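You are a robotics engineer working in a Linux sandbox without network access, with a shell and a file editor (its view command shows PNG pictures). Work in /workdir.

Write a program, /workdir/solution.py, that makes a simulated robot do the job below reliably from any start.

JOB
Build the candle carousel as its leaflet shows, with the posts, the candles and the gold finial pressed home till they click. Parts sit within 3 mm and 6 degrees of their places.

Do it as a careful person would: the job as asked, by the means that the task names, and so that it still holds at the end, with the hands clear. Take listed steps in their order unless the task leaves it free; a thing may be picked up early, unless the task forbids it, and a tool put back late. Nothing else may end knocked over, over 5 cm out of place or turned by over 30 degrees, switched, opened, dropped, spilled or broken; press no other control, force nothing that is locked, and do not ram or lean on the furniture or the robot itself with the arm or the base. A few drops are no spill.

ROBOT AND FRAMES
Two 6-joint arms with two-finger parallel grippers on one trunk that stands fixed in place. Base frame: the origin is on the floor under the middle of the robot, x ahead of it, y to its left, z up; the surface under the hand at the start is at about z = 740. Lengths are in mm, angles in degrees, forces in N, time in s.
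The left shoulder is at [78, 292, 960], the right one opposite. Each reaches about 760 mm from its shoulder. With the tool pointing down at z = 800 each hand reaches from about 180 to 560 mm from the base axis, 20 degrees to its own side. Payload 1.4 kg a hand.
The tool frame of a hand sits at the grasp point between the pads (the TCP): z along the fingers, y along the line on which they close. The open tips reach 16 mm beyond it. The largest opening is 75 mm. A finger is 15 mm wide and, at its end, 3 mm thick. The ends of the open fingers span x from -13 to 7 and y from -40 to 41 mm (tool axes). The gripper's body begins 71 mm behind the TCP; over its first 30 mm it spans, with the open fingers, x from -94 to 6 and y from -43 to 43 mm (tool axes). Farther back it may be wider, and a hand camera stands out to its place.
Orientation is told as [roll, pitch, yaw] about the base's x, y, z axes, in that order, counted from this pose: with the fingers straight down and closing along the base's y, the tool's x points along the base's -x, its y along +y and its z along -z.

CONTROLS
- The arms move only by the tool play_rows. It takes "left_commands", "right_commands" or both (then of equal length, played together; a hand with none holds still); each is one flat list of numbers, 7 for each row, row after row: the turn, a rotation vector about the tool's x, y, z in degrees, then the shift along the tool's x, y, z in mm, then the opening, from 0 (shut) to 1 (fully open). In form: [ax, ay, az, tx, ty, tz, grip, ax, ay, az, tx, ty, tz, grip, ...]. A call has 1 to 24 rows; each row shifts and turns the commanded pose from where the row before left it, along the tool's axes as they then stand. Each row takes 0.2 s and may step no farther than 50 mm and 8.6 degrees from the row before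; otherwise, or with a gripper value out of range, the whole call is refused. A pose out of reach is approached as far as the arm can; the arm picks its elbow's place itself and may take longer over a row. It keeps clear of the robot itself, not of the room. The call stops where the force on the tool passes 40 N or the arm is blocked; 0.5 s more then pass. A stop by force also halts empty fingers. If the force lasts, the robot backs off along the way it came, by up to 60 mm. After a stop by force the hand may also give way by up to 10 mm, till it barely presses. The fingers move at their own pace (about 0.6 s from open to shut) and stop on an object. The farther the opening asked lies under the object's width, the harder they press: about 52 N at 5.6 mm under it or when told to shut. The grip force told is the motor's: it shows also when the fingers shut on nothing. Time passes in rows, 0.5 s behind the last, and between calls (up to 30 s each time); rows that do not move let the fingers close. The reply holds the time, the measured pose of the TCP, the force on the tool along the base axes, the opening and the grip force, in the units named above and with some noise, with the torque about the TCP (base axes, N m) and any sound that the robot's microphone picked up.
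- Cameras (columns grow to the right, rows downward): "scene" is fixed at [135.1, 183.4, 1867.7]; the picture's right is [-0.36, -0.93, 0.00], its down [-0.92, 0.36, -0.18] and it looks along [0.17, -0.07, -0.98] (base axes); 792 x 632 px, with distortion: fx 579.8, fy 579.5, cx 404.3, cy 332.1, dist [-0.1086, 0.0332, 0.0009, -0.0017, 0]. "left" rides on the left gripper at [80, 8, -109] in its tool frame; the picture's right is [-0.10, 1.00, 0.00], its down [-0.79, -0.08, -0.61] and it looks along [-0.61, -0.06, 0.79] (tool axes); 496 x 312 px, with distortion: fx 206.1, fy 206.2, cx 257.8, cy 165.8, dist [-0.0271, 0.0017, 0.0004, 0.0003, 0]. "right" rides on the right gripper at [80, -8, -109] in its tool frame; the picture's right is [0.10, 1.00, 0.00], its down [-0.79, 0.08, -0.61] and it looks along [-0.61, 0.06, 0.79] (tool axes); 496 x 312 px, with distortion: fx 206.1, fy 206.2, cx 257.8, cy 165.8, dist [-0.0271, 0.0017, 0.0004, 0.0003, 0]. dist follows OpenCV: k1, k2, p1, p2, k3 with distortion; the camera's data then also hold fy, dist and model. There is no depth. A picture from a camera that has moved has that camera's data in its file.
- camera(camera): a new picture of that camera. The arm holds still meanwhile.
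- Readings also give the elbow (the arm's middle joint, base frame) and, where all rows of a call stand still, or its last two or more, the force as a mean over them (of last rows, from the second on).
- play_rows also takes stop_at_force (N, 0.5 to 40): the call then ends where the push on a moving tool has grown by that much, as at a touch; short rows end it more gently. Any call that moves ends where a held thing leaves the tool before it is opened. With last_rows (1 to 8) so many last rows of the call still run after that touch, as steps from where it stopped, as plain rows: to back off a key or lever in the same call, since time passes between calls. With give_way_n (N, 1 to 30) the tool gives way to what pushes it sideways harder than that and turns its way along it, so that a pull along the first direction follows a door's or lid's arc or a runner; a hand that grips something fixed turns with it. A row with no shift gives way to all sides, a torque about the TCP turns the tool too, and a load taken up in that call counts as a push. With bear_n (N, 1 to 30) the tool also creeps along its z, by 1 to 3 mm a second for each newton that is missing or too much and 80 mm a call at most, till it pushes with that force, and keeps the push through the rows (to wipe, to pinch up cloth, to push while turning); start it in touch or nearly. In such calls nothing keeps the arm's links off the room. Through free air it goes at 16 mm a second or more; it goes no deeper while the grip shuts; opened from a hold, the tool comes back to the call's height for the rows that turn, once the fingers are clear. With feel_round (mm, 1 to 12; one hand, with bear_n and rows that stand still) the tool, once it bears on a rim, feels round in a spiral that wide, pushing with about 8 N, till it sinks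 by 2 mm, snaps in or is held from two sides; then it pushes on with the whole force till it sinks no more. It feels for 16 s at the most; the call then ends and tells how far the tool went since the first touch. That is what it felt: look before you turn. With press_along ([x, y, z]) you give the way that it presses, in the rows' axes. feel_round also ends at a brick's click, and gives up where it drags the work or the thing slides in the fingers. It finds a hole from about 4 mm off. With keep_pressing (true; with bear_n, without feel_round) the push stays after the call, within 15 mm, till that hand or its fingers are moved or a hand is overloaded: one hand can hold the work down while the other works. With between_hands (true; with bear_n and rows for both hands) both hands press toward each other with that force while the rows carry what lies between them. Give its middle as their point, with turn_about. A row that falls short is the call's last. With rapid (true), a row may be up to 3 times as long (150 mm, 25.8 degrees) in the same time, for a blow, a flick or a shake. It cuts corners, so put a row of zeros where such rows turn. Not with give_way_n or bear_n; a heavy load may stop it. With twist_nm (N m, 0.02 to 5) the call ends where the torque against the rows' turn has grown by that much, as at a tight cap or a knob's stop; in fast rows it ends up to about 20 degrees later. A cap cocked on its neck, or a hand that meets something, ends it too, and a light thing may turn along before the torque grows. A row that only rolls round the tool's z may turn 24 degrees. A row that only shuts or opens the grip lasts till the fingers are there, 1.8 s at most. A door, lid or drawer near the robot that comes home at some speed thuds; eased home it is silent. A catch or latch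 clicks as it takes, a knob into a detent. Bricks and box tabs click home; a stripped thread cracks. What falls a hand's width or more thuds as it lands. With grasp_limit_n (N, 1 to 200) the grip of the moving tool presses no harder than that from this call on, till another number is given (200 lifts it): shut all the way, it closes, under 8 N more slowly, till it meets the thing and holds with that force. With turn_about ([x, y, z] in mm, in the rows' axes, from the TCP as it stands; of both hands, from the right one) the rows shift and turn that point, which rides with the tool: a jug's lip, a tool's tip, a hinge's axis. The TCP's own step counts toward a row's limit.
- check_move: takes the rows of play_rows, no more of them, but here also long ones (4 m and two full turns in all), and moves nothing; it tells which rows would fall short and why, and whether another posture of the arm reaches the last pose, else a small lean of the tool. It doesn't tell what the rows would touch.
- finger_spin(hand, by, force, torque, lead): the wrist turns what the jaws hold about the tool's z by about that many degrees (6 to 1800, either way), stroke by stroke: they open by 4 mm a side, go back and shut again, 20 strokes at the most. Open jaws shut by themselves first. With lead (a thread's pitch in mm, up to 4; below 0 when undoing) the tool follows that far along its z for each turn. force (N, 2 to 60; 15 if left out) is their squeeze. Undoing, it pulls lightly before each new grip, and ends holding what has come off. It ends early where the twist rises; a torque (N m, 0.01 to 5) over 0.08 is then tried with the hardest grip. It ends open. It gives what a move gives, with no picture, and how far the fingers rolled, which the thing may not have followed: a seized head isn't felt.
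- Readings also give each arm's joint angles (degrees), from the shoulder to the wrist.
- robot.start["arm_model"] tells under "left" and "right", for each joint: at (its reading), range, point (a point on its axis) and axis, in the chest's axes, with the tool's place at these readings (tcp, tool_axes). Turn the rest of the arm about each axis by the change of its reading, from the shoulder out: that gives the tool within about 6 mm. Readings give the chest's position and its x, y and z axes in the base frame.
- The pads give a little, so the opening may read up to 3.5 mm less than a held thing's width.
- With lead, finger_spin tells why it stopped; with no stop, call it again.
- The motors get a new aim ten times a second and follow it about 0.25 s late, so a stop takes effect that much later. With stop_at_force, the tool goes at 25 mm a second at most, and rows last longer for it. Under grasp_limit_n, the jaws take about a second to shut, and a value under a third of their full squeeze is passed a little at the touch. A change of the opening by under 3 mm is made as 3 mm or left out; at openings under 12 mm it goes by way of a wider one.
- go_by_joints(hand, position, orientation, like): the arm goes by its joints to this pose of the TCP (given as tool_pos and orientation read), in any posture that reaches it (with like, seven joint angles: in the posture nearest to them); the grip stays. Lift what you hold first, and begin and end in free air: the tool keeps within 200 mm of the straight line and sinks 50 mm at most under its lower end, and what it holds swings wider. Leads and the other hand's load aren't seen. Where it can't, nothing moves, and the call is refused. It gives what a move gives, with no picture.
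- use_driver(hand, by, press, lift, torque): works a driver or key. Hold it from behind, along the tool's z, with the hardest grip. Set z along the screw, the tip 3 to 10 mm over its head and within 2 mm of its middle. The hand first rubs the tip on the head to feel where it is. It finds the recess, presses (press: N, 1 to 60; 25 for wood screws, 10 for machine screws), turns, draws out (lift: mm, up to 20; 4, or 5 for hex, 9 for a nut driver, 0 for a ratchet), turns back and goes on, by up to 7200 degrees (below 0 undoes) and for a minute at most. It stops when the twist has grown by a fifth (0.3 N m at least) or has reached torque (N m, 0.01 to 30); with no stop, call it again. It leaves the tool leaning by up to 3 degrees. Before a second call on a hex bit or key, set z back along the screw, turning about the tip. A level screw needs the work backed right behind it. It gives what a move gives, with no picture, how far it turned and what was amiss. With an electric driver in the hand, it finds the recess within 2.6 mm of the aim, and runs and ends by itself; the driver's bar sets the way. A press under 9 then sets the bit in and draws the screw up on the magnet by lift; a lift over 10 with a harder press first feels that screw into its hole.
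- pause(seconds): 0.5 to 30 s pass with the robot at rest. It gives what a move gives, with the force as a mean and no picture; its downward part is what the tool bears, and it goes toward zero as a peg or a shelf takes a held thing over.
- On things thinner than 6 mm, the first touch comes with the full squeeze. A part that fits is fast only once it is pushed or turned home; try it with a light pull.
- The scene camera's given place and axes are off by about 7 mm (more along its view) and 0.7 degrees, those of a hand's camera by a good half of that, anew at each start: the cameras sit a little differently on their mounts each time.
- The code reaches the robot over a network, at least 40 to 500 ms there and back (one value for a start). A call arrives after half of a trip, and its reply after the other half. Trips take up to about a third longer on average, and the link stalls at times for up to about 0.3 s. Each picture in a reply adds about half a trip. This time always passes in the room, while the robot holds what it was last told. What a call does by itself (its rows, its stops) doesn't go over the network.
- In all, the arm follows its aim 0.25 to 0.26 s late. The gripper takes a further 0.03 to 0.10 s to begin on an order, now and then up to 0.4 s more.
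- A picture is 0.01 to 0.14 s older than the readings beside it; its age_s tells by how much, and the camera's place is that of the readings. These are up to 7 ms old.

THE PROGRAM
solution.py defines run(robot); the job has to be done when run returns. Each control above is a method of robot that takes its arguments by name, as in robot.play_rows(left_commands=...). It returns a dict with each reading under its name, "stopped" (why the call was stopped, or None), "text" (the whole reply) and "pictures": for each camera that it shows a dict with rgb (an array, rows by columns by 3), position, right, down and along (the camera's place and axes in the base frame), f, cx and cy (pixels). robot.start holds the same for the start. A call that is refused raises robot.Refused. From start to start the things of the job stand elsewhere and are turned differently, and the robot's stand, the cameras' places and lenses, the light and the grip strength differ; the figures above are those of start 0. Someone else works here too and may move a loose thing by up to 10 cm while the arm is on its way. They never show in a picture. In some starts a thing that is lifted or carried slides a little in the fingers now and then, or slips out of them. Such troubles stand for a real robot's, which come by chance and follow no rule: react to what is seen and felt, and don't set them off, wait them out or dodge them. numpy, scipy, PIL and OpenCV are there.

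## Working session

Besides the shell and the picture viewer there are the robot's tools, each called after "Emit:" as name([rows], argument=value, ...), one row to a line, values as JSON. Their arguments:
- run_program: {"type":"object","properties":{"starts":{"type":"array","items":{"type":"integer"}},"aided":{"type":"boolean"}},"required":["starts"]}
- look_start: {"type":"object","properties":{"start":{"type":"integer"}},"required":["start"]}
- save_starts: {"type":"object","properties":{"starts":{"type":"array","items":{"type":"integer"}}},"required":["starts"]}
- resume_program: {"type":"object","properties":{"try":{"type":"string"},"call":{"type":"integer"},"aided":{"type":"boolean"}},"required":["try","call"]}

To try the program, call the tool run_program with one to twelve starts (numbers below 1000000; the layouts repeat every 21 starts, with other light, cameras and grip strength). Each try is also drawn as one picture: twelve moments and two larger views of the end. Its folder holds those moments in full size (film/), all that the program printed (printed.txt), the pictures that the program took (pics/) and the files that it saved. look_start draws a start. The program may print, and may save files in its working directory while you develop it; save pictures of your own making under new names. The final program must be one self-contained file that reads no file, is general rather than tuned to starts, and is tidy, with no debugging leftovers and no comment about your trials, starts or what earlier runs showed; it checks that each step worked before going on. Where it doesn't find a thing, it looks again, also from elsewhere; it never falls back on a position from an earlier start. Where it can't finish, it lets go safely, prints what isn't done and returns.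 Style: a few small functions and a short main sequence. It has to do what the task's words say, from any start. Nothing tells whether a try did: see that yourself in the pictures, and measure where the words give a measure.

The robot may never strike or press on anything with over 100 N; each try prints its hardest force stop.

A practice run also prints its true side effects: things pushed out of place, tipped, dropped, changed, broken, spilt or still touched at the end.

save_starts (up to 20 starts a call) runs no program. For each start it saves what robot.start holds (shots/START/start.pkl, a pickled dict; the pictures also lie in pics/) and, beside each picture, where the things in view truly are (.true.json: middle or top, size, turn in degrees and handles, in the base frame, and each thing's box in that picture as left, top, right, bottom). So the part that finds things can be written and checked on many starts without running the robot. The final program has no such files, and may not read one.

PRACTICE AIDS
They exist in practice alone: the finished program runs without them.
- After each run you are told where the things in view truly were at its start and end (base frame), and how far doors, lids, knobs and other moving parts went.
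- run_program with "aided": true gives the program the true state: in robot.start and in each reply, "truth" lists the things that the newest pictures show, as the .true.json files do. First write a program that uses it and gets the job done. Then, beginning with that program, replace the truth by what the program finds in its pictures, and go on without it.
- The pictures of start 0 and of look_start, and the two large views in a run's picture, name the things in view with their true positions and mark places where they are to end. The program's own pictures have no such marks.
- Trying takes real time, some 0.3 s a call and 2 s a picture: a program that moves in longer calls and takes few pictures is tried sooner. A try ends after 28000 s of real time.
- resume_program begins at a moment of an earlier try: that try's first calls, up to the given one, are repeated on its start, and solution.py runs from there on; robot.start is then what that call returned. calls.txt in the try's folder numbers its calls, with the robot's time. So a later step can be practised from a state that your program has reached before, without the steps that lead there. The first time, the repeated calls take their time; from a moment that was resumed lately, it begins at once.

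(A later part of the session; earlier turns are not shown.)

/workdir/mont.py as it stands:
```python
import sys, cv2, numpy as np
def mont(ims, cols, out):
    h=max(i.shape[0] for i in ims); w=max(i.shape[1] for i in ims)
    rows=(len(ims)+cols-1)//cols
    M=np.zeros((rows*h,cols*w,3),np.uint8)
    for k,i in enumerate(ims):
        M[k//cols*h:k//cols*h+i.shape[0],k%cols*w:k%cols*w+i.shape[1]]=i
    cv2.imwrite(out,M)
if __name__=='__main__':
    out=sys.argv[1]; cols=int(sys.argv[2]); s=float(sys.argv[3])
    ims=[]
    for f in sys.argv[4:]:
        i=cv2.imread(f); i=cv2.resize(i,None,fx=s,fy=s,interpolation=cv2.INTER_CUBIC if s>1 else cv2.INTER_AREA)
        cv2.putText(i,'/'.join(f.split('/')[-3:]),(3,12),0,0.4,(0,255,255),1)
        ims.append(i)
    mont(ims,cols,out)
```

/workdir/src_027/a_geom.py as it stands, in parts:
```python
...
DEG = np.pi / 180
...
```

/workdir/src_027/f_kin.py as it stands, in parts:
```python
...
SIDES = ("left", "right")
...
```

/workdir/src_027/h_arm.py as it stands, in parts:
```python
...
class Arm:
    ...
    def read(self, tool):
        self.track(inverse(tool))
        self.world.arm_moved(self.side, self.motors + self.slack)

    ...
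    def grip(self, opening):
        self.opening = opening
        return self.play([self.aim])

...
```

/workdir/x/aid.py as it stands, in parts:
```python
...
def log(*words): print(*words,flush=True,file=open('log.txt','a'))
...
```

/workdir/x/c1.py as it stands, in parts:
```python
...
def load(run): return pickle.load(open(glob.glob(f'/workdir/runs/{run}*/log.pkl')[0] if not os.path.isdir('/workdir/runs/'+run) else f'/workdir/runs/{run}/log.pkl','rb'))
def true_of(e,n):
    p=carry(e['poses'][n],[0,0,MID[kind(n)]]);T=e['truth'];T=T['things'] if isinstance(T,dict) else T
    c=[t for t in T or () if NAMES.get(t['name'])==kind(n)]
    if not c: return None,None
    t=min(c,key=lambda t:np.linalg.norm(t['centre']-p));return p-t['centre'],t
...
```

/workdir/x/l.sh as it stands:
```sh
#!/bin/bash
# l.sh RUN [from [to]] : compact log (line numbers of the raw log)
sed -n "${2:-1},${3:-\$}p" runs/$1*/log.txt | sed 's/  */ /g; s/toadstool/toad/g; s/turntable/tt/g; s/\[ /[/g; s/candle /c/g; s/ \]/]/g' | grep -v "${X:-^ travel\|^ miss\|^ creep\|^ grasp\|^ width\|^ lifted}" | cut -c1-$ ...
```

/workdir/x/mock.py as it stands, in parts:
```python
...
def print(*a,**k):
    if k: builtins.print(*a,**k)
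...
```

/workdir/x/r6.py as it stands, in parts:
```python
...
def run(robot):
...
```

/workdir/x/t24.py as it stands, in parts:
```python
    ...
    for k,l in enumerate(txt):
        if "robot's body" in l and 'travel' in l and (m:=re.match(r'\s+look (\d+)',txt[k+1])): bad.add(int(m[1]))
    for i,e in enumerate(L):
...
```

Emit:
run_program(starts=[100,104,106,110], aided=true)

```text
start 100: the program ran to its end; ended at 1126 s after 601 calls; force stops 0; side effects: none; picture: runs/029_start100/film.png
truly, at the start (base frame, mm): carousel base middle [540.0, 27.0, 768.0], turned 96.0 degrees; carousel turntable middle [490.0, 220.0, 829.0], turned 96.0 degrees; wooden fir tree middle [351.0, 268.0, 771.0], turned 29.0 degrees; wooden toadstool middle [556.0, 340.0, 763.0], turned 58.0 degrees; wooden toadstool middle [367.0, 185.0, 763.0], turned -140.0 degrees; green bridge middle [412.0, -222.0, 747.0], turned 87.0 degrees; carousel fan wheel middle [291.0, -260.0, 752.0], turned 76.0 degrees; turned post middle [601.0, -227.0, 818.0], turned -81.0 degrees; turned post middle [611.0, -286.0, 818.0], turned -81.0 degrees; red carousel candle middle [533.0, -177.0, 778.0], turned -81.0 degrees; red carousel candle middle [542.0, -236.0, 778.0], turned -81.0 degrees; red carousel candle middle [552.0, -296.0, 778.0], turned -81.0 degrees; red carousel candle middle [592.0, -168.0, 778.0], turned -81.0 degrees; gold finial middle [277.0, 16.0, 751.0], turned 36.0 degrees
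truly, at the end (base frame, mm): carousel base middle [522.0, 41.0, 768.0], turned 111.0 degrees; carousel turntable middle [521.0, 40.0, 855.0], turned -53.0 degrees; wooden fir tree middle [518.0, 73.0, 805.0], turned -132.0 degrees; wooden toadstool middle [552.0, 28.0, 797.0], turned -131.0 degrees; wooden toadstool middle [495.0, 21.0, 797.0], turned -80.0 degrees; green bridge middle [522.0, 40.0, 897.0], turned 111.0 degrees; carousel fan wheel middle [521.0, 40.0, 923.0], turned 108.0 degrees; turned post middle [494.0, 113.0, 833.0], turned -42.0 degrees; turned post middle [550.0, -32.0, 833.0], turned -50.0 degrees; red carousel candle middle [600.0, 9.0, 793.0], turned -100.0 degrees; red carousel candle middle [443.0, 72.0, 793.0], turned -50.0 degrees; red carousel candle middle [485.0, -36.0, 793.0], turned -69.0 degrees; red carousel candle middle [559.0, 117.0, 793.0], turned -141.0 degrees; gold finial middle [521.0, 40.0, 953.0], turned 146.0 degrees
the toadstool 2 is not between the fingers
the candle 3 did not go into its seat
the bridge is not where it was
OPEN []

start 104: the program ran to its end; ended at 1023 s after 470 calls; force stops 0; side effects: none; picture: runs/029_start104/film.png
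truly, at the start (base frame, mm): carousel base middle [462.0, 160.0, 768.0], turned -100.0 degrees; carousel turntable middle [478.0, 396.0, 829.0], turned -161.0 degrees; wooden fir tree middle [339.0, 455.0, 771.0], turned -150.0 degrees; wooden toadstool middle [338.0, 384.0, 763.0], turned -14.0 degrees; wooden toadstool middle [503.0, 532.0, 763.0], turned -152.0 degrees; green bridge middle [279.0, 160.0, 747.0], turned 106.0 degrees; carousel fan wheel middle [294.0, -202.0, 752.0], turned -117.0 degrees; turned post middle [545.0, -104.0, 818.0], turned -93.0 degrees; turned post middle [541.0, -164.0, 818.0], turned -93.0 degrees; red carousel candle middle [488.0, -41.0, 778.0], turned -93.0 degrees; red carousel candle middle [485.0, -101.0, 778.0], turned -93.0 degrees; red carousel candle middle [481.0, -161.0, 778.0], turned -93.0 degrees; red carousel candle middle [548.0, -44.0, 778.0], turned -93.0 degrees; gold finial middle [353.0, -41.0, 751.0], turned 174.0 degrees; drilled storage block middle [515.0, -102.0, 751.0], turned -93.0 degrees; carousel leaflet middle [719.0, 35.0, 873.0], turned -93.0 degrees
truly, at the end (base frame, mm): carousel base middle [442.0, 146.0, 768.0], turned -101.0 degrees; carousel turntable middle [442.0, 146.0, 855.0], turned 81.0 degrees; wooden fir tree middle [422.0, 120.0, 805.0], turned 170.0 degrees; wooden toadstool middle [475.0, 141.0, 797.0], turned 129.0 degrees; wooden toadstool middle [430.0, 177.0, 797.0], turned 108.0 degrees; green bridge middle [443.0, 146.0, 897.0], turned 79.0 degrees; carousel fan wheel middle [442.0, 147.0, 923.0], turned -53.0 degrees; turned post middle [456.0, 223.0, 833.0], turned -63.0 degrees; turned post middle [427.0, 69.0, 833.0], turned -83.0 degrees; red carousel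 candle middle [492.0, 78.0, 793.0], turned -23.0 degrees; red carousel candle middle [370.0, 100.0, 793.0], turned -62.0 degrees; red carousel candle middle [391.0, 214.0, 793.0], turned -94.0 degrees; gold finial middle [442.0, 146.0, 953.0], turned -128.0 degrees
the finial does not show in its seat
OPEN []

start 106: the program ran to its end; ended at 942 s after 500 calls; force stops 0; side effects: none; picture: runs/029_start106/film.png
truly, at the start (base frame, mm): carousel base middle [507.0, 104.0, 768.0], turned -86.0 degrees; carousel turntable middle [522.0, 398.0, 829.0], turned -73.0 degrees; wooden fir tree middle [304.0, 239.0, 771.0], turned 144.0 degrees; wooden toadstool middle [363.0, 376.0, 763.0], turned -91.0 degrees; wooden toadstool middle [530.0, 300.0, 763.0], turned 96.0 degrees; green bridge middle [295.0, 86.0, 747.0], turned 103.0 degrees; carousel fan wheel middle [337.0, -223.0, 752.0], turned -93.0 degrees; turned post middle [531.0, -162.0, 818.0], turned -75.0 degrees; turned post middle [547.0, -220.0, 818.0], turned -75.0 degrees; red carousel candle middle [458.0, -120.0, 778.0], turned -75.0 degrees; red carousel candle middle [473.0, -178.0, 778.0], turned -75.0 degrees; red carousel candle middle [489.0, -236.0, 778.0], turned -75.0 degrees; red carousel candle middle [516.0, -104.0, 778.0], turned -75.0 degrees; gold finial middle [363.0, 254.0, 751.0], turned 90.0 degrees; carousel leaflet middle [734.0, 87.0, 873.0], turned -91.0 degrees; drilled storage block middle [502.0, -170.0, 751.0], turned -75.0 degrees
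truly, at the end (base frame, mm): carousel base middle [487.0, 106.0, 768.0], turned -86.0 degrees; carousel turntable middle [487.0, 106.0, 855.0], turned -106.0 degrees; wooden fir tree middle [496.0, 75.0, 805.0], turned 151.0 degrees; wooden toadstool middle [511.0, 130.0, 797.0], turned 129.0 degrees; wooden toadstool middle [456.0, 115.0, 797.0], turned 74.0 degrees; green bridge middle [359.0, 89.0, 747.0], turned 104.0 degrees; carousel fan wheel middle [337.0, -223.0, 752.0], turned -93.0 degrees; turned post middle [481.0, 184.0, 833.0], turned -66.0 degrees; turned post middle [493.0, 28.0, 833.0], turned -45.0 degrees; red carousel candle middle [553.0, 53.0, 793.0], turned -116.0 degrees; red carousel candle middle [544.0, 169.0, 793.0], turned -104.0 degrees; red carousel candle middle [421.0, 159.0, 793.0], turned -43.0 degrees; red carousel candle middle [430.0, 43.0, 793.0], turned -34.0 degrees; gold finial middle [363.0, 254.0, 751.0], turned 90.0 degrees
the candle 2 did not go into its seat
the bridge is not where it was
no hand can take the bridge to its seat
no hand can take the bridge to its seat
no hand can take the bridge to its seat
no hand can take the bridge to its seat
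no hand can take the bridge to its seat
no hand can take the bridge to its seat
no hand can take the bridge to its seat
no hand can take the bridge to its seat
no hand can take the bridge to its seat
no hand can take the bridge to its seat
no hand can take the bridge to its seat
OPEN ['bridge', 'fan', 'finial']

start 110: the program ran to its end; ended at 990 s after 489 calls; force stops 0; side effects: none; picture: runs/029_start110/film.png
truly, at the start (base frame, mm): carousel base middle [457.0, 0.0, 768.0], turned 112.0 degrees; carousel turntable middle [310.0, 332.0, 829.0], turned 39.0 degrees; wooden fir tree middle [250.0, 209.0, 771.0], turned -13.0 degrees; wooden toadstool middle [492.0, 209.0, 763.0], turned -4.0 degrees; wooden toadstool middle [566.0, 231.0, 763.0], turned 109.0 degrees; green bridge middle [227.0, 41.0, 747.0], turned -84.0 degrees; carousel fan wheel middle [318.0, -373.0, 752.0], turned 81.0 degrees; turned post middle [529.0, -256.0, 818.0], turned -87.0 degrees; turned post middle [532.0, -316.0, 818.0], turned -87.0 degrees; red carousel candle middle [465.0, -200.0, 778.0], turned -87.0 degrees; red carousel candle middle [469.0, -259.0, 778.0], turned -87.0 degrees; red carousel candle middle [472.0, -319.0, 778.0], turned -87.0 degrees; red carousel candle middle [525.0, -196.0, 778.0], turned -87.0 degrees; gold finial middle [310.0, 192.0, 751.0], turned -108.0 degrees; drilled storage block middle [499.0, -258.0, 751.0], turned -87.0 degrees
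truly, at the end (base frame, mm): carousel base middle [457.0, 0.0, 768.0], turned 112.0 degrees; carousel turntable middle [457.0, 0.0, 855.0], turned 0.0 degrees; wooden fir tree middle [457.0, -33.0, 805.0], turned -18.0 degrees; wooden toadstool middle [486.0, 16.0, 797.0], turned 162.0 degrees; wooden toadstool middle [429.0, 16.0, 797.0], turned 88.0 degrees; green bridge middle [458.0, -1.0, 897.0], turned -68.0 degrees; carousel fan wheel middle [456.0, -1.0, 923.0], turned 109.0 degrees; turned post middle [428.0, 72.0, 833.0], turned -58.0 degrees; turned post middle [485.0, -73.0, 833.0], turned -37.0 degrees; red carousel candle middle [536.0, -31.0, 793.0], turned -68.0 degrees; red carousel candle middle [493.0, 77.0, 793.0], turned -110.0 degrees; red carousel candle middle [420.0, -77.0, 793.0], turned -67.0 degrees; red carousel candle middle [378.0, 31.0, 793.0], turned -57.0 degrees; gold finial middle [457.0, 0.0, 953.0], turned 146.0 degrees
the toadstool 1 is not where it was
the candle 4 sits badly in the fingers
OPEN []
```

```bash
cd /workdir
for s in 100 104 106 110; do echo == $s; grep -n "MISS\|TROUBLE\|find hold\|SLIP" runs/029_start$s/log.txt | sed 's/  */ /g' | cut -c1-90 | tr '\n' ';'; echo; done; cat x/c1.py; cat x/t8.py | head -30
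```

```text
== 100
99:TROUBLE the toadstool 2 is not between the fingers ;167: MISS [ 8.58 -0.71 7.91] tilt 2.1 F [-2. -2. 4.] t 305.1 ;216: find hold 0.74 0.53 [ -9.11 0. -11.91];236: find hold 0.92 0.71 [-9.69 -0. 11.45];333: MISS [ 0.35 -4.22 7.56] tilt 1.3 F [4. 1. 6.] t 626.1 ;352: MISS [ 1.07 -0.75 7.56] tilt 0.6 F [2. 0. 6.] t 643.7 ;363: MISS [ 0.85 -1.48 7.79] tilt 1.1 F [1. 1. 6.] t 656.9 ;378: MISS [ 2.82 -0.91 9.05] tilt 0.5 F [1. 1. 6.] t 671.8 ;389: MISS [ 4.43 -0.97 9.81] tilt 1.1 F [1. 1. 5.] t 684.5 ;391:TROUBLE the candle 3 did not go into its seat ;403: MISS [ 1.17 -1.41 7.76] tilt 0.6 F [-2. 2. 6.] t 701.1 ;414: MISS [1.87 0.11 8.71] tilt 0.8 F [-2. 2. 5.] t 713.7 ;521: MISS [ 2.31 -0.27 8.83] tilt 0.7 F [-1. -0. 8.] t 893.7 ;532: MISS [ 1.67 -0.03 8.36] tilt 0.5 F [-1. -3. 6.] t 906.6 ;556:TROUBLE the bridge is not where it was ;627: find hold 0.86 0.43 [-1.41 -0. 14.93];
== 104
517: find hold 0.38 0.27 [-0. 15. -0.];522: find hold 0.44 0.44 [ 0. -15. 0.];533:TROUBLE the finial does not show in its seat ;
== 106
294: MISS [-2.78 -0.13 10.72] tilt 0.7 F [-2. 1. 2.] t 514.5 ;399: MISS [ 1.19 -0.22 7.58] tilt 0.5 F [1. 1. 7.] t 681.9 ;416: MISS [0.85 0.64 8.07] tilt 0.6 F [1. 1. 8.] t 700.8 ;429: MISS [ 0.2 -0.93 7.61] tilt 1.2 F [-1. -1. 0.] t 716.0 ;440: MISS [2.05 0.47 9.78] tilt 0.1 F [1. 2. 9.] t 732.1 ;455: MISS [1.87 0.63 9.65] tilt 0.5 F [-1. 0. 8.] t 749.5 ;457:TROUBLE the candle 2 did not go into its seat ;470: MISS [0.34 0.59 8.15] tilt 0.3 F [-5. -5. 6.] t 769.7 ;481: MISS [0.82 0.24 8.36] tilt 0.4 F [1. 1. 7.] t 784.2 ;535:TROUBLE the bridge is not where it was ;541:TROUBLE no hand can take the bridge to its seat ;547:TROUBLE no hand can take the bridge to its seat ;551:TROUBLE no hand can take the bridge to its seat ;555:TROUBLE no hand can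 take the bridge to its seat ;559:TROUBLE no hand can take the bridge to its seat ;563:TROUBLE no hand can take the bridge to its seat ;567:TROUBLE no hand can take the bridge to its seat ;571:TROUBLE no hand can take the bridge to its seat ;575:TROUBLE no hand can take the bridge to its seat ;579:TROUBLE no hand can take the bridge to its seat ;583:TROUBLE no hand can take the bridge to its seat ;
== 110
138:TROUBLE the toadstool 1 is not where it was ;170: find hold 0.47 0.46 [ 9.7 -0. -11.44];206: MISS [ 1.55 0.66 11.04] tilt 0.5 F [2. 1. 8.] t 375.1 ;251: MISS [ 1.7 0.02 10.96] tilt 0.6 F [2. 2. 8.] t 438.7 ;286: find hold 0.00 0.00 [0. 0. 0.];287:TROUBLE the candle 4 sits badly in the fingers ;299: MISS [ 0.15 0.79 10.58] tilt 0.4 F [1. 1. 9.] t 507.3 ;310: MISS [-0.57 -0.19 9.68] tilt 0.1 F [ 0. -0. 6.] t 521.9 ;
# c1.py RUN name first last : believed minus true place of things in the logged looks, in the frame of the viewing direction
exec(open('/workdir/x/dev.py').read())
NAMES={'carousel base':'base','carousel turntable':'turntable','wooden fir tree':'tree','wooden toadstool':'toadstool','green bridge':'bridge','carousel fan wheel':'fan','turned post':'post','red carousel candle':'candle','gold finial':'finial','drilled storage block':'block'}
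MID=dict(base=28.3,turntable=89.3,tree=31.5,toadstool=23.3,bridge=6.8,fan=12,post=73,candle=33,finial=17,block=11.4)
def load(run): return pickle.load(open(glob.glob(f'/workdir/runs/{run}*/log.pkl')[0] if not os.path.isdir('/workdir/runs/'+run) else f'/workdir/runs/{run}/log.pkl','rb'))
def true_of(e,n):
    p=carry(e['poses'][n],[0,0,MID[kind(n)]]);T=e['truth'];T=T['things'] if isinstance(T,dict) else T
    c=[t for t in T or () if NAMES.get(t['name'])==kind(n)]
    if not c: return None,None
    t=min(c,key=lambda t:np.linalg.norm(t['centre']-p));return p-t['centre'],t
if __name__=='__main__':
    L=load(sys.argv[1]);names=[a.replace('_',' ') for a in sys.argv[2].split(',')]
    for i in range(int(sys.argv[3]),int(sys.argv[4])+1):
        e=L[i];a=e['cam'][:3,2];R=rz(np.arctan2(a[1],a[0]));out=[]
        for n in names:
            if n in e['poses']:
                d,t=true_of(e,n)
                if t: out.append(f"{n[:4]} {np.round(d@R,1)} {t['centre']} y{t['yaw']:.0f} t{t.get('tilt',0):.0f}")
        print(i,' | '.join(out))
exec(open('/workdir/x/c1.py').read().rsplit("if __na"+"me__",1)[0]);exec(open('/workdir/x/aid.py').read())
def world_at(run,i,s):
    e=load(run)[i];W=World(start(s));Wv,A,rest=pickle.loads(e['before']);vars(W).update(Wv);return W
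if __name__=='__main__':
    W=world_at('022_start22',121,22);goal=W.pose('base')@pose([0,0,150]);print(goal[:3,3],W.pose('bridge')[:3,3])
    print('seat',{k:round(v[0]) for k,v in seatings(W,'bridge',goal).items()});print('pick',{k:round(v[0]) for k,v in holds(W,'bridge',W.pose('bridge'),64)})
    for side in SIDES:
        room=Room(W,side,goal[0,3]+35,changed={'bridge':goal})
        for lean in (25,35,42,48,55):
            for T in tool_poses('bridge',goal,hold('bridge',lean)):
                q,r=room.reserve(T);q2,r2=room.reserve(lifted(T,76))
                if r>-15: print(side,lean,(q/DEG).round(),'%.0f'%r,(q2/DEG).round(),'%.0f'%r2,'clear %.1f %.1f'%(room.clearance(T,hand_shape(side,48)),room.clearance(lifted(T,64),hand_shape(side,48))))
    for i in (4,):
        W=world_at('022_start22',i,22);print(buildable(W,W.pose('base')),W.pose('base')[:3,3],{k:round(v[0]) for k,v in seatings(W,'bridge',W.pose('base')@pose([0,0,150])).items()})
    W=world_at('022_start22',121,22);print([(s,(W.state[W.rows[s+' offsets']]/DEG).round(1)) for s in SIDES])
    W=world_at('022_start22',4,22);print([(s,(W.state[W.rows[s+' offsets']]/DEG).round(1)) for s in SIDES])
```

```bash
cd /workdir && X='^ travel\|^ creep\|^ grasp\|^ width\|^ lifted\|^ press' W=150 x/l.sh 029_start100 312 425 | sed 's/, tt [^,]*//; s/, toad [^,]*//g; s/, tree [^,]*//' | cut -c1-150
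```

```text
 look 81 block 0.86 0.4/0.1, c3 1.00 0.3/0.2
 look 82 block 0.89 0.9/0.1, c3 0.99 0.2/0.1
 look 83 c3 1.00 0.2/0.2
 in hand [0.03 -0.13 0.01 0.04 -0.31 -0.05]
 try c3 (0, 0) 57
 look 84 base 0.79 0.8/0.1, post 1 0.94 0.2/0.1, c3 1.00 0.2/0.1
 hover [1.62 1.17 15.83] tilt 0.8 F [2. -0. 1.] t 619.5 
 look 85 base 0.70 0.4/0.0, post 1 0.94 0.1/0.0, c3 1.00 0.0/0.0
 miss [0.3 -0.85 0.1 0.07] z 16.6
 drop [-0.55 1. 10.13] tilt 0.4 F [-5. 2. 1.] t 621.7 
 sink [1.33 -0.13 9.39] tilt 0.2 F [-7. 3. 1.] t 623.7 
 sink [0.35 -4.22 7.56] tilt 1.3 F [4. 1. 6.] t 626.1 
 MISS [0.35 -4.22 7.56] tilt 1.3 F [4. 1. 6.] t 626.1 
 look 86 base 0.76 2.3/0.1, post 1 0.90 0.0/0.0, c3 1.00 0.1/0.1
 try c3 (0, 0) 57
 look 87 base 0.70 0.5/0.0, post 1 0.87 0.0/0.0, c3 1.00 0.1/0.1
 hover [0.22 -0.12 16.31] tilt 0.2 F [-2. 1. 1.] t 632.5 
 look 88 base 0.72 0.4/0.0, post 1 0.89 0.2/0.0, c3 0.96 0.0/0.0
 miss [0.64 0.92 -0. -0.09] z 16.9
 miss [-0.06 -1.11 0.07 0.13] z 16.1
 miss [-0.18 -0.74 0.07 0.06] z 14.8
 look 89 base 0.70 0.3/0.0, post 1 0.85 0.0/0.0, c3 0.98 0.2/0.1
 miss [-0.6 -1. 0.08 0.05] z 14.8
 miss [0.13 -0.29 0.04 0.] z 13.8
 drop [-0.77 -0.01 9.81] tilt 0.4 F [-0. 1. 1.] t 640.1 
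 sink [1.06 -0.75 8.06] tilt 0.6 F [3. -0. 4.] t 641.7 
 sink [1.07 -0.75 7.56] tilt 0.6 F [2. 0. 6.] t 643.7 
 MISS [1.07 -0.75 7.56] tilt 0.6 F [2. 0. 6.] t 643.7 
 look 90 base 0.70 1.3/0.0, post 1 0.89 0.1/0.0, c3 1.00 0.1/0.1
 try c3 (-2.2, 0) 57
 look 91 base 0.82 0.4/0.0, post 1 0.88 0.1/0.0, c3 1.00 0.1/0.1
 hover [-0.54 -0.57 16.62] tilt 0.7 F [1. 0. 1.] t 651.1 
 look 92 base 0.74 0.2/0.0, post 1 0.84 0.1/0.0, c3 0.94 0.0/0.0
 miss [-0.46 0.3 0.04 -0.] z 17.5
 drop [-2.11 -0.44 10.61] tilt 0.4 F [-1. 1. 1.] t 653.3 
 sink [0.14 -0.07 8.51] tilt 0.8 F [-3. 1. 1.] t 654.9 
 sink [0.85 -1.48 7.79] tilt 1.1 F [1. 1. 6.] t 656.9 
 MISS [0.85 -1.48 7.79] tilt 1.1 F [1. 1. 6.] t 656.9 
 look 93 base 0.85 1.7/0.0, post 1 0.86 0.0/0.0, c3 1.00 0.1/0.1
 try c3 (2.2, 0) 58
 look 94 base 0.78 0.6/0.0, post 1 0.88 0.2/0.0, c3 1.00 0.1/0.1
 hover [4.09 0.25 17.25] tilt 0.7 F [-2. 1. 1.] t 663.5 
 look 95 base 0.76 0.8/0.0, post 1 0.86 0.0/0.0, c3 0.99 0.0/0.0
 miss [0.49 -1.26 -0.01 0.04] z 18.0
 miss [0.44 0.04 0.02 -0.01] z 17.0
 look 96 base 0.74 0.1/0.0, post 1 0.86 0.1/0.0, c3 0.97 0.0/0.0
 miss [-0.24 -0.13 0.06 -0.01] z 17.5
 drop [2.74 -0.22 10.58] tilt 0.3 F [-0. 2. 0.] t 668.0 
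 sink [2.87 -0.17 9.56] tilt 0.3 F [-5. 2. 2.] t 669.6 
 sink [2.82 -0.91 9.05] tilt 0.5 F [1. 1. 6.] t 671.8 
 MISS [2.82 -0.91 9.05] tilt 0.5 F [1. 1. 6.] t 671.8 
 look 97 base 0.79 1.5/0.0, post 1 0.74 0.0/0.0, c3 0.99 0.1/0.1
 try c3 (0, 0) 58
 look 98 base 0.72 0.7/0.0, post 1 0.90 0.1/0.0, c3 0.99 0.1/0.1
 hover [1.43 -0.61 18.05] tilt 0.7 F [-1. 0. 2.] t 678.4 
 look 99 base 0.69 0.7/0.0, post 1 0.82 0.1/0.0, c3 0.99 0.0/0.0
 miss [0.39 0.04 0.05 -0.04] z 19.3
 drop [0.23 0.32 11.94] tilt 0.4 F [0. 1. 2.] t 680.5 
 sink [4.67 0.73 10.55] tilt 1.0 F [-5. 1. 2.] t 682.3 
 sink [4.43 -0.97 9.81] tilt 1.1 F [1. 1. 5.] t 684.5 
 MISS [4.43 -0.97 9.81] tilt 1.1 F [1. 1. 5.] t 684.5 
 look 100 base 0.79 1.5/0.0, post 1 0.89 0.1/0.0, c3 0.97 0.0/0.0
TROUBLE the c3 did not go into its seat 
 survey left 101 base 0.84, block 0.75, fan 0.57, bridge 0.64, post 1 0.93, c1 0.87, c4 0.94, c3 0.96
 survey scene 102 base 0.95, block 0.97, fan 0.87, bridge 0.98, finial 0.77, post 1 0.61, post 2 0.43, c1 0.65, c2 0.66, c4 0.68
 try c3 (0, 0) 57
 look 103 base 0.83 1.2/0.0, post 1 0.87 0.1/0.0, c3 1.00 0.0/0.0
 hover [2.34 0.75 17.87] tilt 0.8 F [1. -0. 1.] t 695.1 
 look 104 base 0.67 1.1/0.0, post 1 0.81 0.1/0.0, c3 1.00 0.0/0.0
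 miss [-0.31 -0.2 0.03 0.03] z 18.9
 drop [-0.66 0. 9.77] tilt 0.2 F [-2. -0. 1.] t 697.3 
 sink [1.1 -0.3 8.78] tilt 0.3 F [-4. 2. 2.] t 698.9 
 sink [1.17 -1.41 7.76] tilt 0.6 F [-2. 2. 6.] t 701.1 
 MISS [1.17 -1.41 7.76] tilt 0.6 F [-2. 2. 6.] t 701.1 
 look 105 base 0.75 1.8/0.0, post 1 0.89 0.0/0.0, c3 1.00 0.0/0.0
 try c3 (0, 0) 57
 look 106 base 0.78 0.3/0.0, post 1 0.88 0.0/0.0, c3 1.00 0.0/0.0
 hover [1.2 0.42 15.68] tilt 0.4 F [2. 1. 1.] t 707.9 
 look 107 base 0.73 0.5/0.0, post 1 0.82 0.0/0.0, c3 0.94 0.0/0.0
 miss [0.55 -0.49 0. -0.02] z 16.5
 drop [-0.94 0.74 10.18] tilt 0.0 F [-4. 1. 1.] t 710.1 
 sink [2.04 0.46 9.42] tilt 0.6 F [-5. 1. 3.] t 711.7 
 sink [1.87 0.11 8.71] tilt 0.8 F [-2. 2. 5.] t 713.7 
 MISS [1.87 0.11 8.71] tilt 0.8 F [-2. 2. 5.] t 713.7 
 look 108 base 0.80 1.0/0.0, post 1 0.90 0.0/0.0, c3 1.00 0.0/0.0
 try c3 (-2.2, 0) 57
 look 109 base 0.80 0.6/0.0, post 1 0.85 0.1/0.0, c3 1.00 0.0/0.0
 hover [0.33 -0.22 18.13] tilt 0.8 F [1. 0. 2.] t 720.8 
 look 110 base 0.74 0.3/0.0, post 1 0.87 0.0/0.0, c3 0.99 0.0/0.0
 miss [-0.29 -0.31 0.03 0.01] z 18.9
 drop [-1.15 -0.07 10.07] tilt 0.4 F [1. -1. 2.] t 723.1 
 sink [0.66 -0.28 8.1] tilt 0.7 F [-2. 1. 2.] t 724.5 
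 sink [0.55 -0.3 0.01] tilt 0.9 F [-2. 0. 1.] t 726.2 
 sink [0.51 -0.35 0.36] tilt 0.6 F [-3. 0. 1.] t 727.4 
```

```bash
cd /workdir && python3 x/c1.py 029_start100 base,candle_3,post_1 83 112 | sed 's/  */ /g' | cut -c1-190; cat x/c3.py x/c8.py | head -40
```

```text
83 base [ 5. -3.3 0.5] [520.0, 41.0, 768.0] y112 t0 | cand [ 4.4 -6.7 0.8] [531.0, -177.0, 807.0] y-81 t1 | post [ 4.9 -4.5 0.1] [549.0, -31.0, 833.0] y-49 t0
84 base [ 6. -0.3 0.5] [520.0, 41.0, 768.0] y112 t0 | cand [ 7.6 -1.1 -0.7] [599.0, 11.0, 826.0] y-110 t1 | post [ 6.6 -1.3 0. ] [549.0, -31.0, 833.0] y-49 t0
85 base [ 6.1 -0.2 0.5] [520.0, 41.0, 768.0] y112 t0 | cand [ 7.7 -0.8 -0.2] [601.0, 11.0, 810.0] y-111 t1 | post [ 6.6 -1.3 0.1] [549.0, -31.0, 833.0] y-49 t0
86 base [ 6.1 -0.3 0.5] [520.0, 41.0, 768.0] y112 t0 | cand [ 7.4 -1.6 -0.1] [599.0, 11.0, 814.0] y-111 t1 | post [ 6.7 -1.4 0.1] [549.0, -31.0, 833.0] y-49 t0
87 base [ 6.1 -0.2 0.5] [520.0, 41.0, 768.0] y112 t0 | cand [ 7.6 -0.9 -0.4] [597.0, 11.0, 823.0] y-111 t2 | post [ 6.7 -1.3 0.1] [549.0, -31.0, 833.0] y-49 t0
88 base [ 6.2 -0.3 0.5] [520.0, 41.0, 768.0] y112 t0 | cand [ 7.2 -1.1 0.1] [600.0, 10.0, 810.0] y-111 t2 | post [ 6.7 -1.3 0.1] [549.0, -31.0, 833.0] y-49 t0
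89 base [ 6.2 -0.3 0.5] [520.0, 41.0, 768.0] y112 t0 | cand [ 7.5 -0.8 0.1] [601.0, 10.0, 808.0] y-110 t2 | post [ 6.7 -1.4 0.1] [549.0, -31.0, 833.0] y-49 t0
90 base [ 6.2 -0.3 0.5] [520.0, 41.0, 768.0] y112 t0 | cand [ 7.6 -1.5 0.1] [598.0, 11.0, 813.0] y-110 t2 | post [ 6.7 -1.4 0.1] [549.0, -31.0, 833.0] y-49 t0
91 base [ 6.1 -1.3 0.5] [520.0, 41.0, 768.0] y112 t0 | cand [ 7.1 -3. -0. ] [598.0, 11.0, 821.0] y-101 t3 | post [ 6.5 -2.5 0.1] [549.0, -31.0, 833.0] y-49 t0
92 base [ 6.1 -1.4 0.5] [520.0, 41.0, 768.0] y112 t0 | cand [ 7.1 -2.6 -0.3] [599.0, 10.0, 811.0] y-100 t2 | post [ 6.5 -2.6 0. ] [549.0, -31.0, 833.0] y-49 t0
93 base [ 6.1 -1.4 0.5] [520.0, 41.0, 768.0] y112 t0 | cand [ 7.6 -2.8 -0.3] [599.0, 11.0, 815.0] y-100 t2 | post [ 6.5 -2.6 0. ] [549.0, -31.0, 833.0] y-49 t0
94 base [ 6.2 -1.4 0.5] [520.0, 41.0, 768.0] y112 t0 | cand [ 7.9 -2.5 -0.7] [600.0, 11.0, 828.0] y-100 t2 | post [ 6.6 -2.6 0. ] [549.0, -31.0, 833.0] y-49 t0
95 base [ 6.3 -1.4 0.5] [520.0, 41.0, 768.0] y112 t0 | cand [ 7.6 -2.6 -0.8] [604.0, 10.0, 812.0] y-100 t2 | post [ 6.7 -2.7 0. ] [549.0, -31.0, 833.0] y-49 t0
96 base [ 6.2 -1.4 0.5] [520.0, 41.0, 768.0] y112 t0 | cand [ 7.4 -2.4 -0.3] [603.0, 9.0, 811.0] y-100 t2 | post [ 6.6 -2.6 0. ] [549.0, -31.0, 833.0] y-49 t0
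97 base [ 6.2 -1.4 0.5] [520.0, 41.0, 768.0] y112 t0 | cand [ 6.9 -2.5 -0.4] [601.0, 9.0, 815.0] y-100 t3 | post [ 6.3 -3.6 0. ] [550.0, -31.0, 833.0] y-49 t0
98 base [ 6.2 -1.4 0.5] [520.0, 41.0, 768.0] y112 t0 | cand [ 7.7 -2.7 -0.2] [600.0, 11.0, 827.0] y-100 t3 | post [ 6.3 -3.6 -0. ] [550.0, -31.0, 833.0] y-49 t0
99 base [ 6.2 -1.5 0.5] [520.0, 41.0, 768.0] y112 t0 | cand [ 7.3 -2.4 -0.5] [601.0, 10.0, 813.0] y-100 t3 | post [ 6.4 -3.7 -0. ] [550.0, -31.0, 833.0] y-49 t0
100 base [ 6.2 -1.5 0.5] [520.0, 41.0, 768.0] y112 t0 | cand [ 6.8 -2.7 -0.4] [604.0, 9.0, 817.0] y-100 t2 | post [ 6.4 -3.7 -0. ] [550.0, -31.0, 833.0] y-49 t0
101 base [ 6.2 -1.5 0.5] [520.0, 41.0, 768.0] y112 t0 | cand [ 6.8 -2.6 -0.4] [604.0, 9.0, 837.0] y-100 t2 | post [ 6.4 -3.7 -0. ] [550.0, -31.0, 833.0] y-49 t0
102 base [ 1.3 -6.1 0.5] [520.0, 41.0, 768.0] y112 t0 | cand [ 0.6 -7.1 -0.4] [604.0, 9.0, 837.0] y-100 t2 | post [-0.5 -7.2 -0. ] [550.0, -31.0, 833.0] y-49 t0
103 base [ 6.1 -1.4 0.5] [520.0, 41.0, 768.0] y112 t0 | cand [ 6.8 -3.2 -0.3] [600.0, 8.0, 827.0] y-100 t3 | post [ 6.3 -3.5 -0. ] [550.0, -31.0, 833.0] y-49 t0
104 base [ 6.1 -1.4 0.5] [520.0, 41.0, 768.0] y112 t0 | cand [ 6.6 -2.8 0. ] [602.0, 9.0, 812.0] y-100 t3 | post [ 6.3 -3.5 -0. ] [550.0, -31.0, 833.0] y-49 t0
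105 base [ 6.1 -1.5 0.5] [520.0, 41.0, 768.0] y112 t0 | cand [ 6.9 -2.6 -0.1] [600.0, 10.0, 818.0] y-100 t3 | post [ 6.3 -3.6 -0. ] [550.0, -31.0, 833.0] y-49 t0
106 base [ 6.1 -1.4 0.5] [520.0, 41.0, 768.0] y112 t0 | cand [ 6.5 -3. -0.1] [601.0, 10.0, 826.0] y-100 t4 | post [ 6.3 -3.6 -0. ] [550.0, -31.0, 833.0] y-49 t0
107 base [ 6.1 -1.5 0.5] [520.0, 41.0, 768.0] y112 t0 | cand [ 6.7 -2.4 -0.4] [601.0, 10.0, 810.0] y-100 t3 | post [ 6.3 -3.6 -0. ] [550.0, -31.0, 833.0] y-49 t0
108 base [ 6.1 -1.5 0.5] [520.0, 41.0, 768.0] y112 t0 | cand [ 6.8 -2.4 -0.2] [600.0, 10.0, 819.0] y-100 t3 | post [ 6.3 -3.6 -0. ] [550.0, -31.0, 833.0] y-49 t0
109 base [ 6.1 -1.5 0.5] [520.0, 41.0, 768.0] y112 t0 | cand [ 7.2 -2.6 -0.7] [601.0, 11.0, 830.0] y-100 t4 | post [ 6.3 -3.6 -0. ] [550.0, -31.0, 833.0] y-49 t0
110 base [ 6.2 -1.5 0.5] [520.0, 41.0, 768.0] y112 t0 | cand [ 6.8 -2.9 -1. ] [600.0, 10.0, 813.0] y-100 t3 | post [ 6.4 -3.6 -0.1] [550.0, -31.0, 833.0] y-49 t0
111 base [ 6.2 -1.5 0.5] [520.0, 41.0, 768.0] y112 t0 | cand [ 7.5 -2.8 -0.3] [600.0, 9.0, 795.0] y-100 t3 | post [ 6.4 -3.6 -0.1] [550.0, -31.0, 833.0] y-49 t0
112 base [ 5.6 -3.5 0.5] [522.0, 41.0, 768.0] y111 t0 | cand [ 5.8 -2.8 0.1] [600.0, 9.0, 793.0] y-100 t0 | post [ 5.5 -3.4 -0. ] [550.0, -32.0, 833.0] y-50 t0
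# c3.py RUN : when did things that were not held move, according to the truth
exec(open('/workdir/x/c1.py').read().rsplit("if __na"+"me__",1)[0])
L=load(sys.argv[1]);last={}
for i,e in enumerate(L):
    held=[n for n,p in e['parents'].items() if p in SIDES and 'camera' not in n];now={}
    for t in e['truth'] or (): now.setdefault(NAMES.get(t['name']),[]).append(t)
    for k,ts in now.items():
        if k is None: continue
        for t in ts:
            old=last.get(k,[])
            if not old: continue
            o=min(old,key=lambda o:np.linalg.norm(np.subtract(o['centre'],t['centre'])));d=np.linalg.norm(np.subtract(o['centre'],t['centre']))
            mine=any(kind(n)==k and np.linalg.norm(carry(ee['poses'][n],[0,0,MID[k]])-tt['centre'])<25 for ee,tt in((e,t),(L[i-1],o)) for n,p in ee['parents'].items() if p in SIDES and 'camera' not in n)
            if (d>float(sys.argv[2]) or k=='base' and abs(o['yaw']-t['yaw'])>1.5) and not mine and len(old)>=len(ts): print(i,e['tag'],e['side'],held,k,o['centre'],'->',t['centre'],'yaw',o['yaw'],t['yaw'],'tilt',t['tilt'])
        if len(ts)>=len(last.get(k,[])): last[k]=ts
# c8.py RUN first last [step]: base belief minus truth (x,y,yaw) and its doubt
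exec(open('/workdir/x/t8.py').read().split("if __name__=='__main__':\n    W=")[0])
np.set_printoptions(precision=1,suppress=True,linewidth=170)
L=load(sys.argv[1]);W=World(start(0))
for i in range(int(sys.argv[2]),int(sys.argv[3])+1,int(sys.argv[4]) if len(sys.argv)>4 else 1):
    e=L[i]
    if 'base' not in e['poses']: continue
    d,t=true_of(e,'base');P=e['poses']['base'];vars(W).update(pickle.loads(L[i+1]['before'])[0])
    if t: print(i,e['tag'],e['side'],d,'yaw err %.1f'%((np.arctan2(P[1,0],P[0,0])/DEG-t['yaw']+90)%180-90),'sd',np.sqrt(np.diag(W.spread(None,'base')))[[0,1,5]]*[1,1,1/DEG] if 'base' in W.parent else '')
```

```bash
cd /workdir && cat > x/c9.py <<'E'
# all find_hold events: kind, scores, change, and the error of the believed tilt before and after
import re
exec(open('/workdir/x/c1.py').read().rsplit("if __na"+"me__",1)[0])
for d in sorted(glob.glob('/workdir/runs/02[2-9]_*/log.txt')+glob.glob('/workdir/runs/03*/log.txt')):
    ls=open(d).read().split('\n')
    if not any('find hold' in l for l in ls): continue
    L=pickle.load(open(d[:-3]+'pkl','rb'));run=d.split('/')[-2]
    for i,l in enumerate(ls):
        if 'find hold' not in l: continue
        prev=[int(m.group(1)) for x in ls[:i] if (m:=re.match(r'\s+look (\d+)',x))][-1];e=L[prev+1] if prev+1<len(L) else L[prev]
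        held=[n for n,p in e['parents'].items() if p in SIDES and 'camera' not in n]
        if not held: print(run,prev,l.strip(),'-');continue
        n=held[0];dd,t=true_of(e,n);P=e['poses'][n]
        bt=np.arccos(np.clip(P[2,2],-1,1))/DEG
        print(run[1:3],run[9:],prev,n[:4],re.sub(r' +',' ',l.strip()[10:]),'| next: tilt %.0f true %s'%(bt,t and t['tilt']),'|',re.sub(r' +',' ',ls[i+1].strip())[:24])
E
python3 x/c9.py; cat x/dev.py
```

```text
22 14 111 fini 0.69 0.43 [ -0. -15. -0.] | next: tilt 1 true 8 | in hand [-3.12 0.74 1.84
22 14 117 fini 0.63 0.41 [ -0. -15. -0.] | next: tilt 4 true 2 | miss [ 2.02 -1.58 -0.59 
22 15 13 turn 0.44 0.44 [0. 0. 0.] | next: tilt 14 true 11 | in hand [ 0. -0. 0. -0. 
022_start2 27 find hold 0.45 0.45 [0. 0. 0.] -
22 2 131 fini 0.61 0.51 [ 6.84 -14.91 -13.4 ] | next: tilt 0 true 9 | hover [-1.05 -1.73 15.03
23 19 132 fini 0.94 0.58 [ 8.58 0. -12.3 ] | next: tilt 83 true 86 | look 133 finial 1.00 0.0
23 25 127 fini 0.86 0.43 [ 16.92 -0. -24.77] | next: tilt 84 true 83 | look 128 finial 0.93 0.1
23 27 113 fan 0.66 0.22 [ 10.77 -0. -10.44] | next: tilt 1 true 1 | spin of fan 15 0.13 next
23 31 129 fini 0.76 0.40 [-1.61 -0. 14.91] | next: tilt 86 true 84 | look 130 finial 0.81 0.2
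23 33 137 fini 0.90 0.43 [-8.56 0. 12.32] | next: tilt 89 true 89 | look 138 finial 0.93 0.6
23 43 10 turn 0.42 0.42 [0. 0. 0.] | next: tilt 2 true 2 | in hand [ 0. -0. 0. 0. 0
23 43 11 turn 0.34 0.34 [0. 0. 0.] | next: tilt 0 true 0 | try turntable (0, 0) 74
23 43 12 turn 0.46 0.46 [0. 0. 0.] | next: tilt 0 true 0 | hover [-0.16 -0.27 33.71
23 43 13 turn 0.41 0.41 [0. 0. 0.] | next: tilt 0 true 0 | miss [-0.41 -0.92 0.04 0
023_start43 14 find hold 0.42 0.42 [0. 0. 0.] -
23 43 144 fini 0.71 0.48 [ 1.49 -0. -14.93] | next: tilt 78 true 84 | look 145 finial 0.68 0.1
23 78 157 fan 0.77 0.21 [12.85 -0. -7.74] | next: tilt 15 true 15 | spin of fan -8 0.22 next
24 201 121 fini 0.77 0.72 [ 2.47 0. 14.8 ] | next: tilt 82 true 84 | look 122 finial 0.77 0.1
24 208 119 fini 0.88 0.52 [ 8.41 -0. -12.42] | next: tilt 82 true 84 | look 120 finial 0.90 0.2
24 212 47 toad 0.63 0.52 [ 22.92 0. -19.36] | next: tilt 52 true 160 | look 48 toadstool 2 0.73
024_start220 35 find hold 0.39 0.39 [0. 0. 0.] -
24 220 126 fini 0.81 0.30 [ -5.74 0. -13.86] | next: tilt 80 true 81 | look 127 finial 0.85 0.2
27 19 128 fini 0.92 0.76 [-8.38 0. 12.44] | next: tilt 82 true 84 | look 129 finial 0.95 0.0
27 206 51 toad 0.67 0.36 [-4.06 -0. 14.44] | next: tilt 75 true 76 | look 52 toadstool 1 0.70
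27 215 166 fini 0.91 0.16 [ -0. -30. -0.] | next: tilt 3 true 5 | in hand [15.88 -0.05 2.2
29 100 51 toad 0.74 0.53 [ -9.11 0. -11.91] | next: tilt 153 true 160 | look 52 toadstool 2 0.76
29 100 58 toad 0.92 0.71 [-9.69 -0. 11.45] | next: tilt 76 true 77 | look 59 toadstool 2 0.95
29 100 172 fini 0.86 0.43 [-1.41 -0. 14.93] | next: tilt 86 true 85 | look 173 finial 0.88 0.0
29 104 125 fini 0.38 0.27 [-0. 15. -0.] | next: tilt 14 true 1 | miss [ 4.02 -0.93 -3.89 
29 104 126 fini 0.44 0.44 [ 0. -15. 0.] | next: tilt 5 true 0 | miss [-3.1 -0.57 -0.25 -
029_start110 39 find hold 0.47 0.46 [  9.7   -0.   -11.44] -
29 110 70 cand 0.00 0.00 [0. 0. 0.] | next: tilt 3 true 0 | TROUBLE the candle 4 sit
import sys,glob,pickle,json,inspect,os
os.environ['OMP_NUM_THREADS']=os.environ['OPENBLAS_NUM_THREADS']='1'
sys.path[:0]=['/workdir','/workdir/x']
for f in sorted(glob.glob('/workdir/src/*.py')): exec(compile(open(f).read(),f,'exec'))
from mont import mont
from scipy.spatial import cKDTree
np.set_printoptions(precision=2,suppress=True,linewidth=170)
def defaults(f): return {k:v.default for k,v in inspect.signature(f).parameters.items()}
def truth(s):
    th={}
    for c in ('scene','left','right'):
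        for t in json.load(open(f'/workdir/shots/{s}/pics/000_{c}.true.json'))['things']: th[(t['name'],tuple(t['centre']))]=t
    return list(th.values())
def start(s): return pickle.load(open(f'/workdir/shots/{s}/start.pkl','rb'))
def cov(t,r): return np.diag(np.r_[np.ones(3)*t,np.ones(3)*r*DEG]**2)
def draw(pic,shape,T,others=(),box=500,pad=10,up=None):
    o=Outline(pic,shape,T,others,up);u=o.pixels
    if not len(u): return np.zeros((50,50,3),np.uint8)
    x0,y0=np.maximum(u.min(0).astype(int)-pad,0);x1,y1=np.minimum(u.max(0).astype(int)+pad,pic.size)
    s=min(box/(x1-x0),box/(y1-y0),9)
    im=cv2.resize(np.clip(pic.rgb[y0:y1,x0:x1,::-1]*170,0,255).astype(np.uint8),None,fx=s,fy=s,interpolation=cv2.INTER_CUBIC)
    d,q=o.candidates(pic,2);ok=((abs(d)<.7)&(q>.2)).any(1)
    for p,k in zip(u,ok): cv2.circle(im,tuple((((p-[x0,y0]+.5)*s-.5)*16).astype(int)),18,(255,255,0) if k else (255,0,255),-1,cv2.LINE_AA,4)
    return cv2.rotate(im,cv2.ROTATE_180) if pic.size[0]==496 else im
def joint(build,P,free,views,widths=(1.5,1.2,1,.8,.6,.5,.4,.4),psig=2.,quiet=False):
    """views: list of dict(pic,T,others,sig)"""
    P=dict(P);P0=dict(P);n=len(free)
    for v in views: v.setdefault('T0',v['T'])
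    for w in widths:
        sh=build(**P);alt=[build(**{**P,k:P[k]+.02}) for k in free]
        A=np.eye(n)/psig**2;b=np.array([P0[k]-P[k] for k in free])/psig**2;keep=[];E=[]
        for v in views:
            pic,T=v['pic'],v['T'];o=Outline(pic,sh,T,v.get('others',()),v.get('up'))
            d,q=o.candidates(pic,3);J=o.rates(pic,T);eye=inv(T)[:3,3];step=2.5*np.linalg.norm(carry(T,sh.middle))/pic.focal[0]
            K=[]
            for a in alt:
                X=a.borders(eye,step)[0];dist,i=cKDTree(X).query(o.points)
                K.append(((pic.project(carry(T,X[i]))-o.pixels)*o.normals).sum(1)/.02*(dist<.06))
            K=np.array(K).T.reshape(len(d),n);bel=q*np.exp(-.5*(d/w)**2);bel/=bel.sum(1,keepdims=True)+.25;W=bel.sum(1)/w**2;r=(bel*d).sum(1)/w**2
            pr=np.linalg.inv(v.get('sig',cov(10,3)));H=(J.T*W)@J+pr;g=J.T@r-pr@gap(v['T0'],T);B=(K.T*W)@J;Hi=np.linalg.inv(H)
            A+=(K.T*W)@K-B@Hi@B.T;b+=K.T@r-B@Hi@g;keep.append((Hi,g,B));E.append(((bel*d*d).sum(),bel.sum(),(bel.sum(1)>.4).sum(),len(d)))
        x=np.linalg.solve(A,b)
        for k,y in zip(free,x): P[k]+=y
        for v,(Hi,g,B) in zip(views,keep): v['T']=nudged(v['T'],Hi@(g-B.T@x))
    E=np.sum(E,0);sd=np.sqrt(np.diag(np.linalg.inv(A)))
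    if not quiet: print('rms %.3f found %.2f'%(np.sqrt(E[0]/E[1]),E[2]/E[3]),' '.join(f'{k}={P[k]:.2f}'+(f'~{s:.1f}' if s>.15 else '') for k,s in zip(free,sd)))
    return P
```

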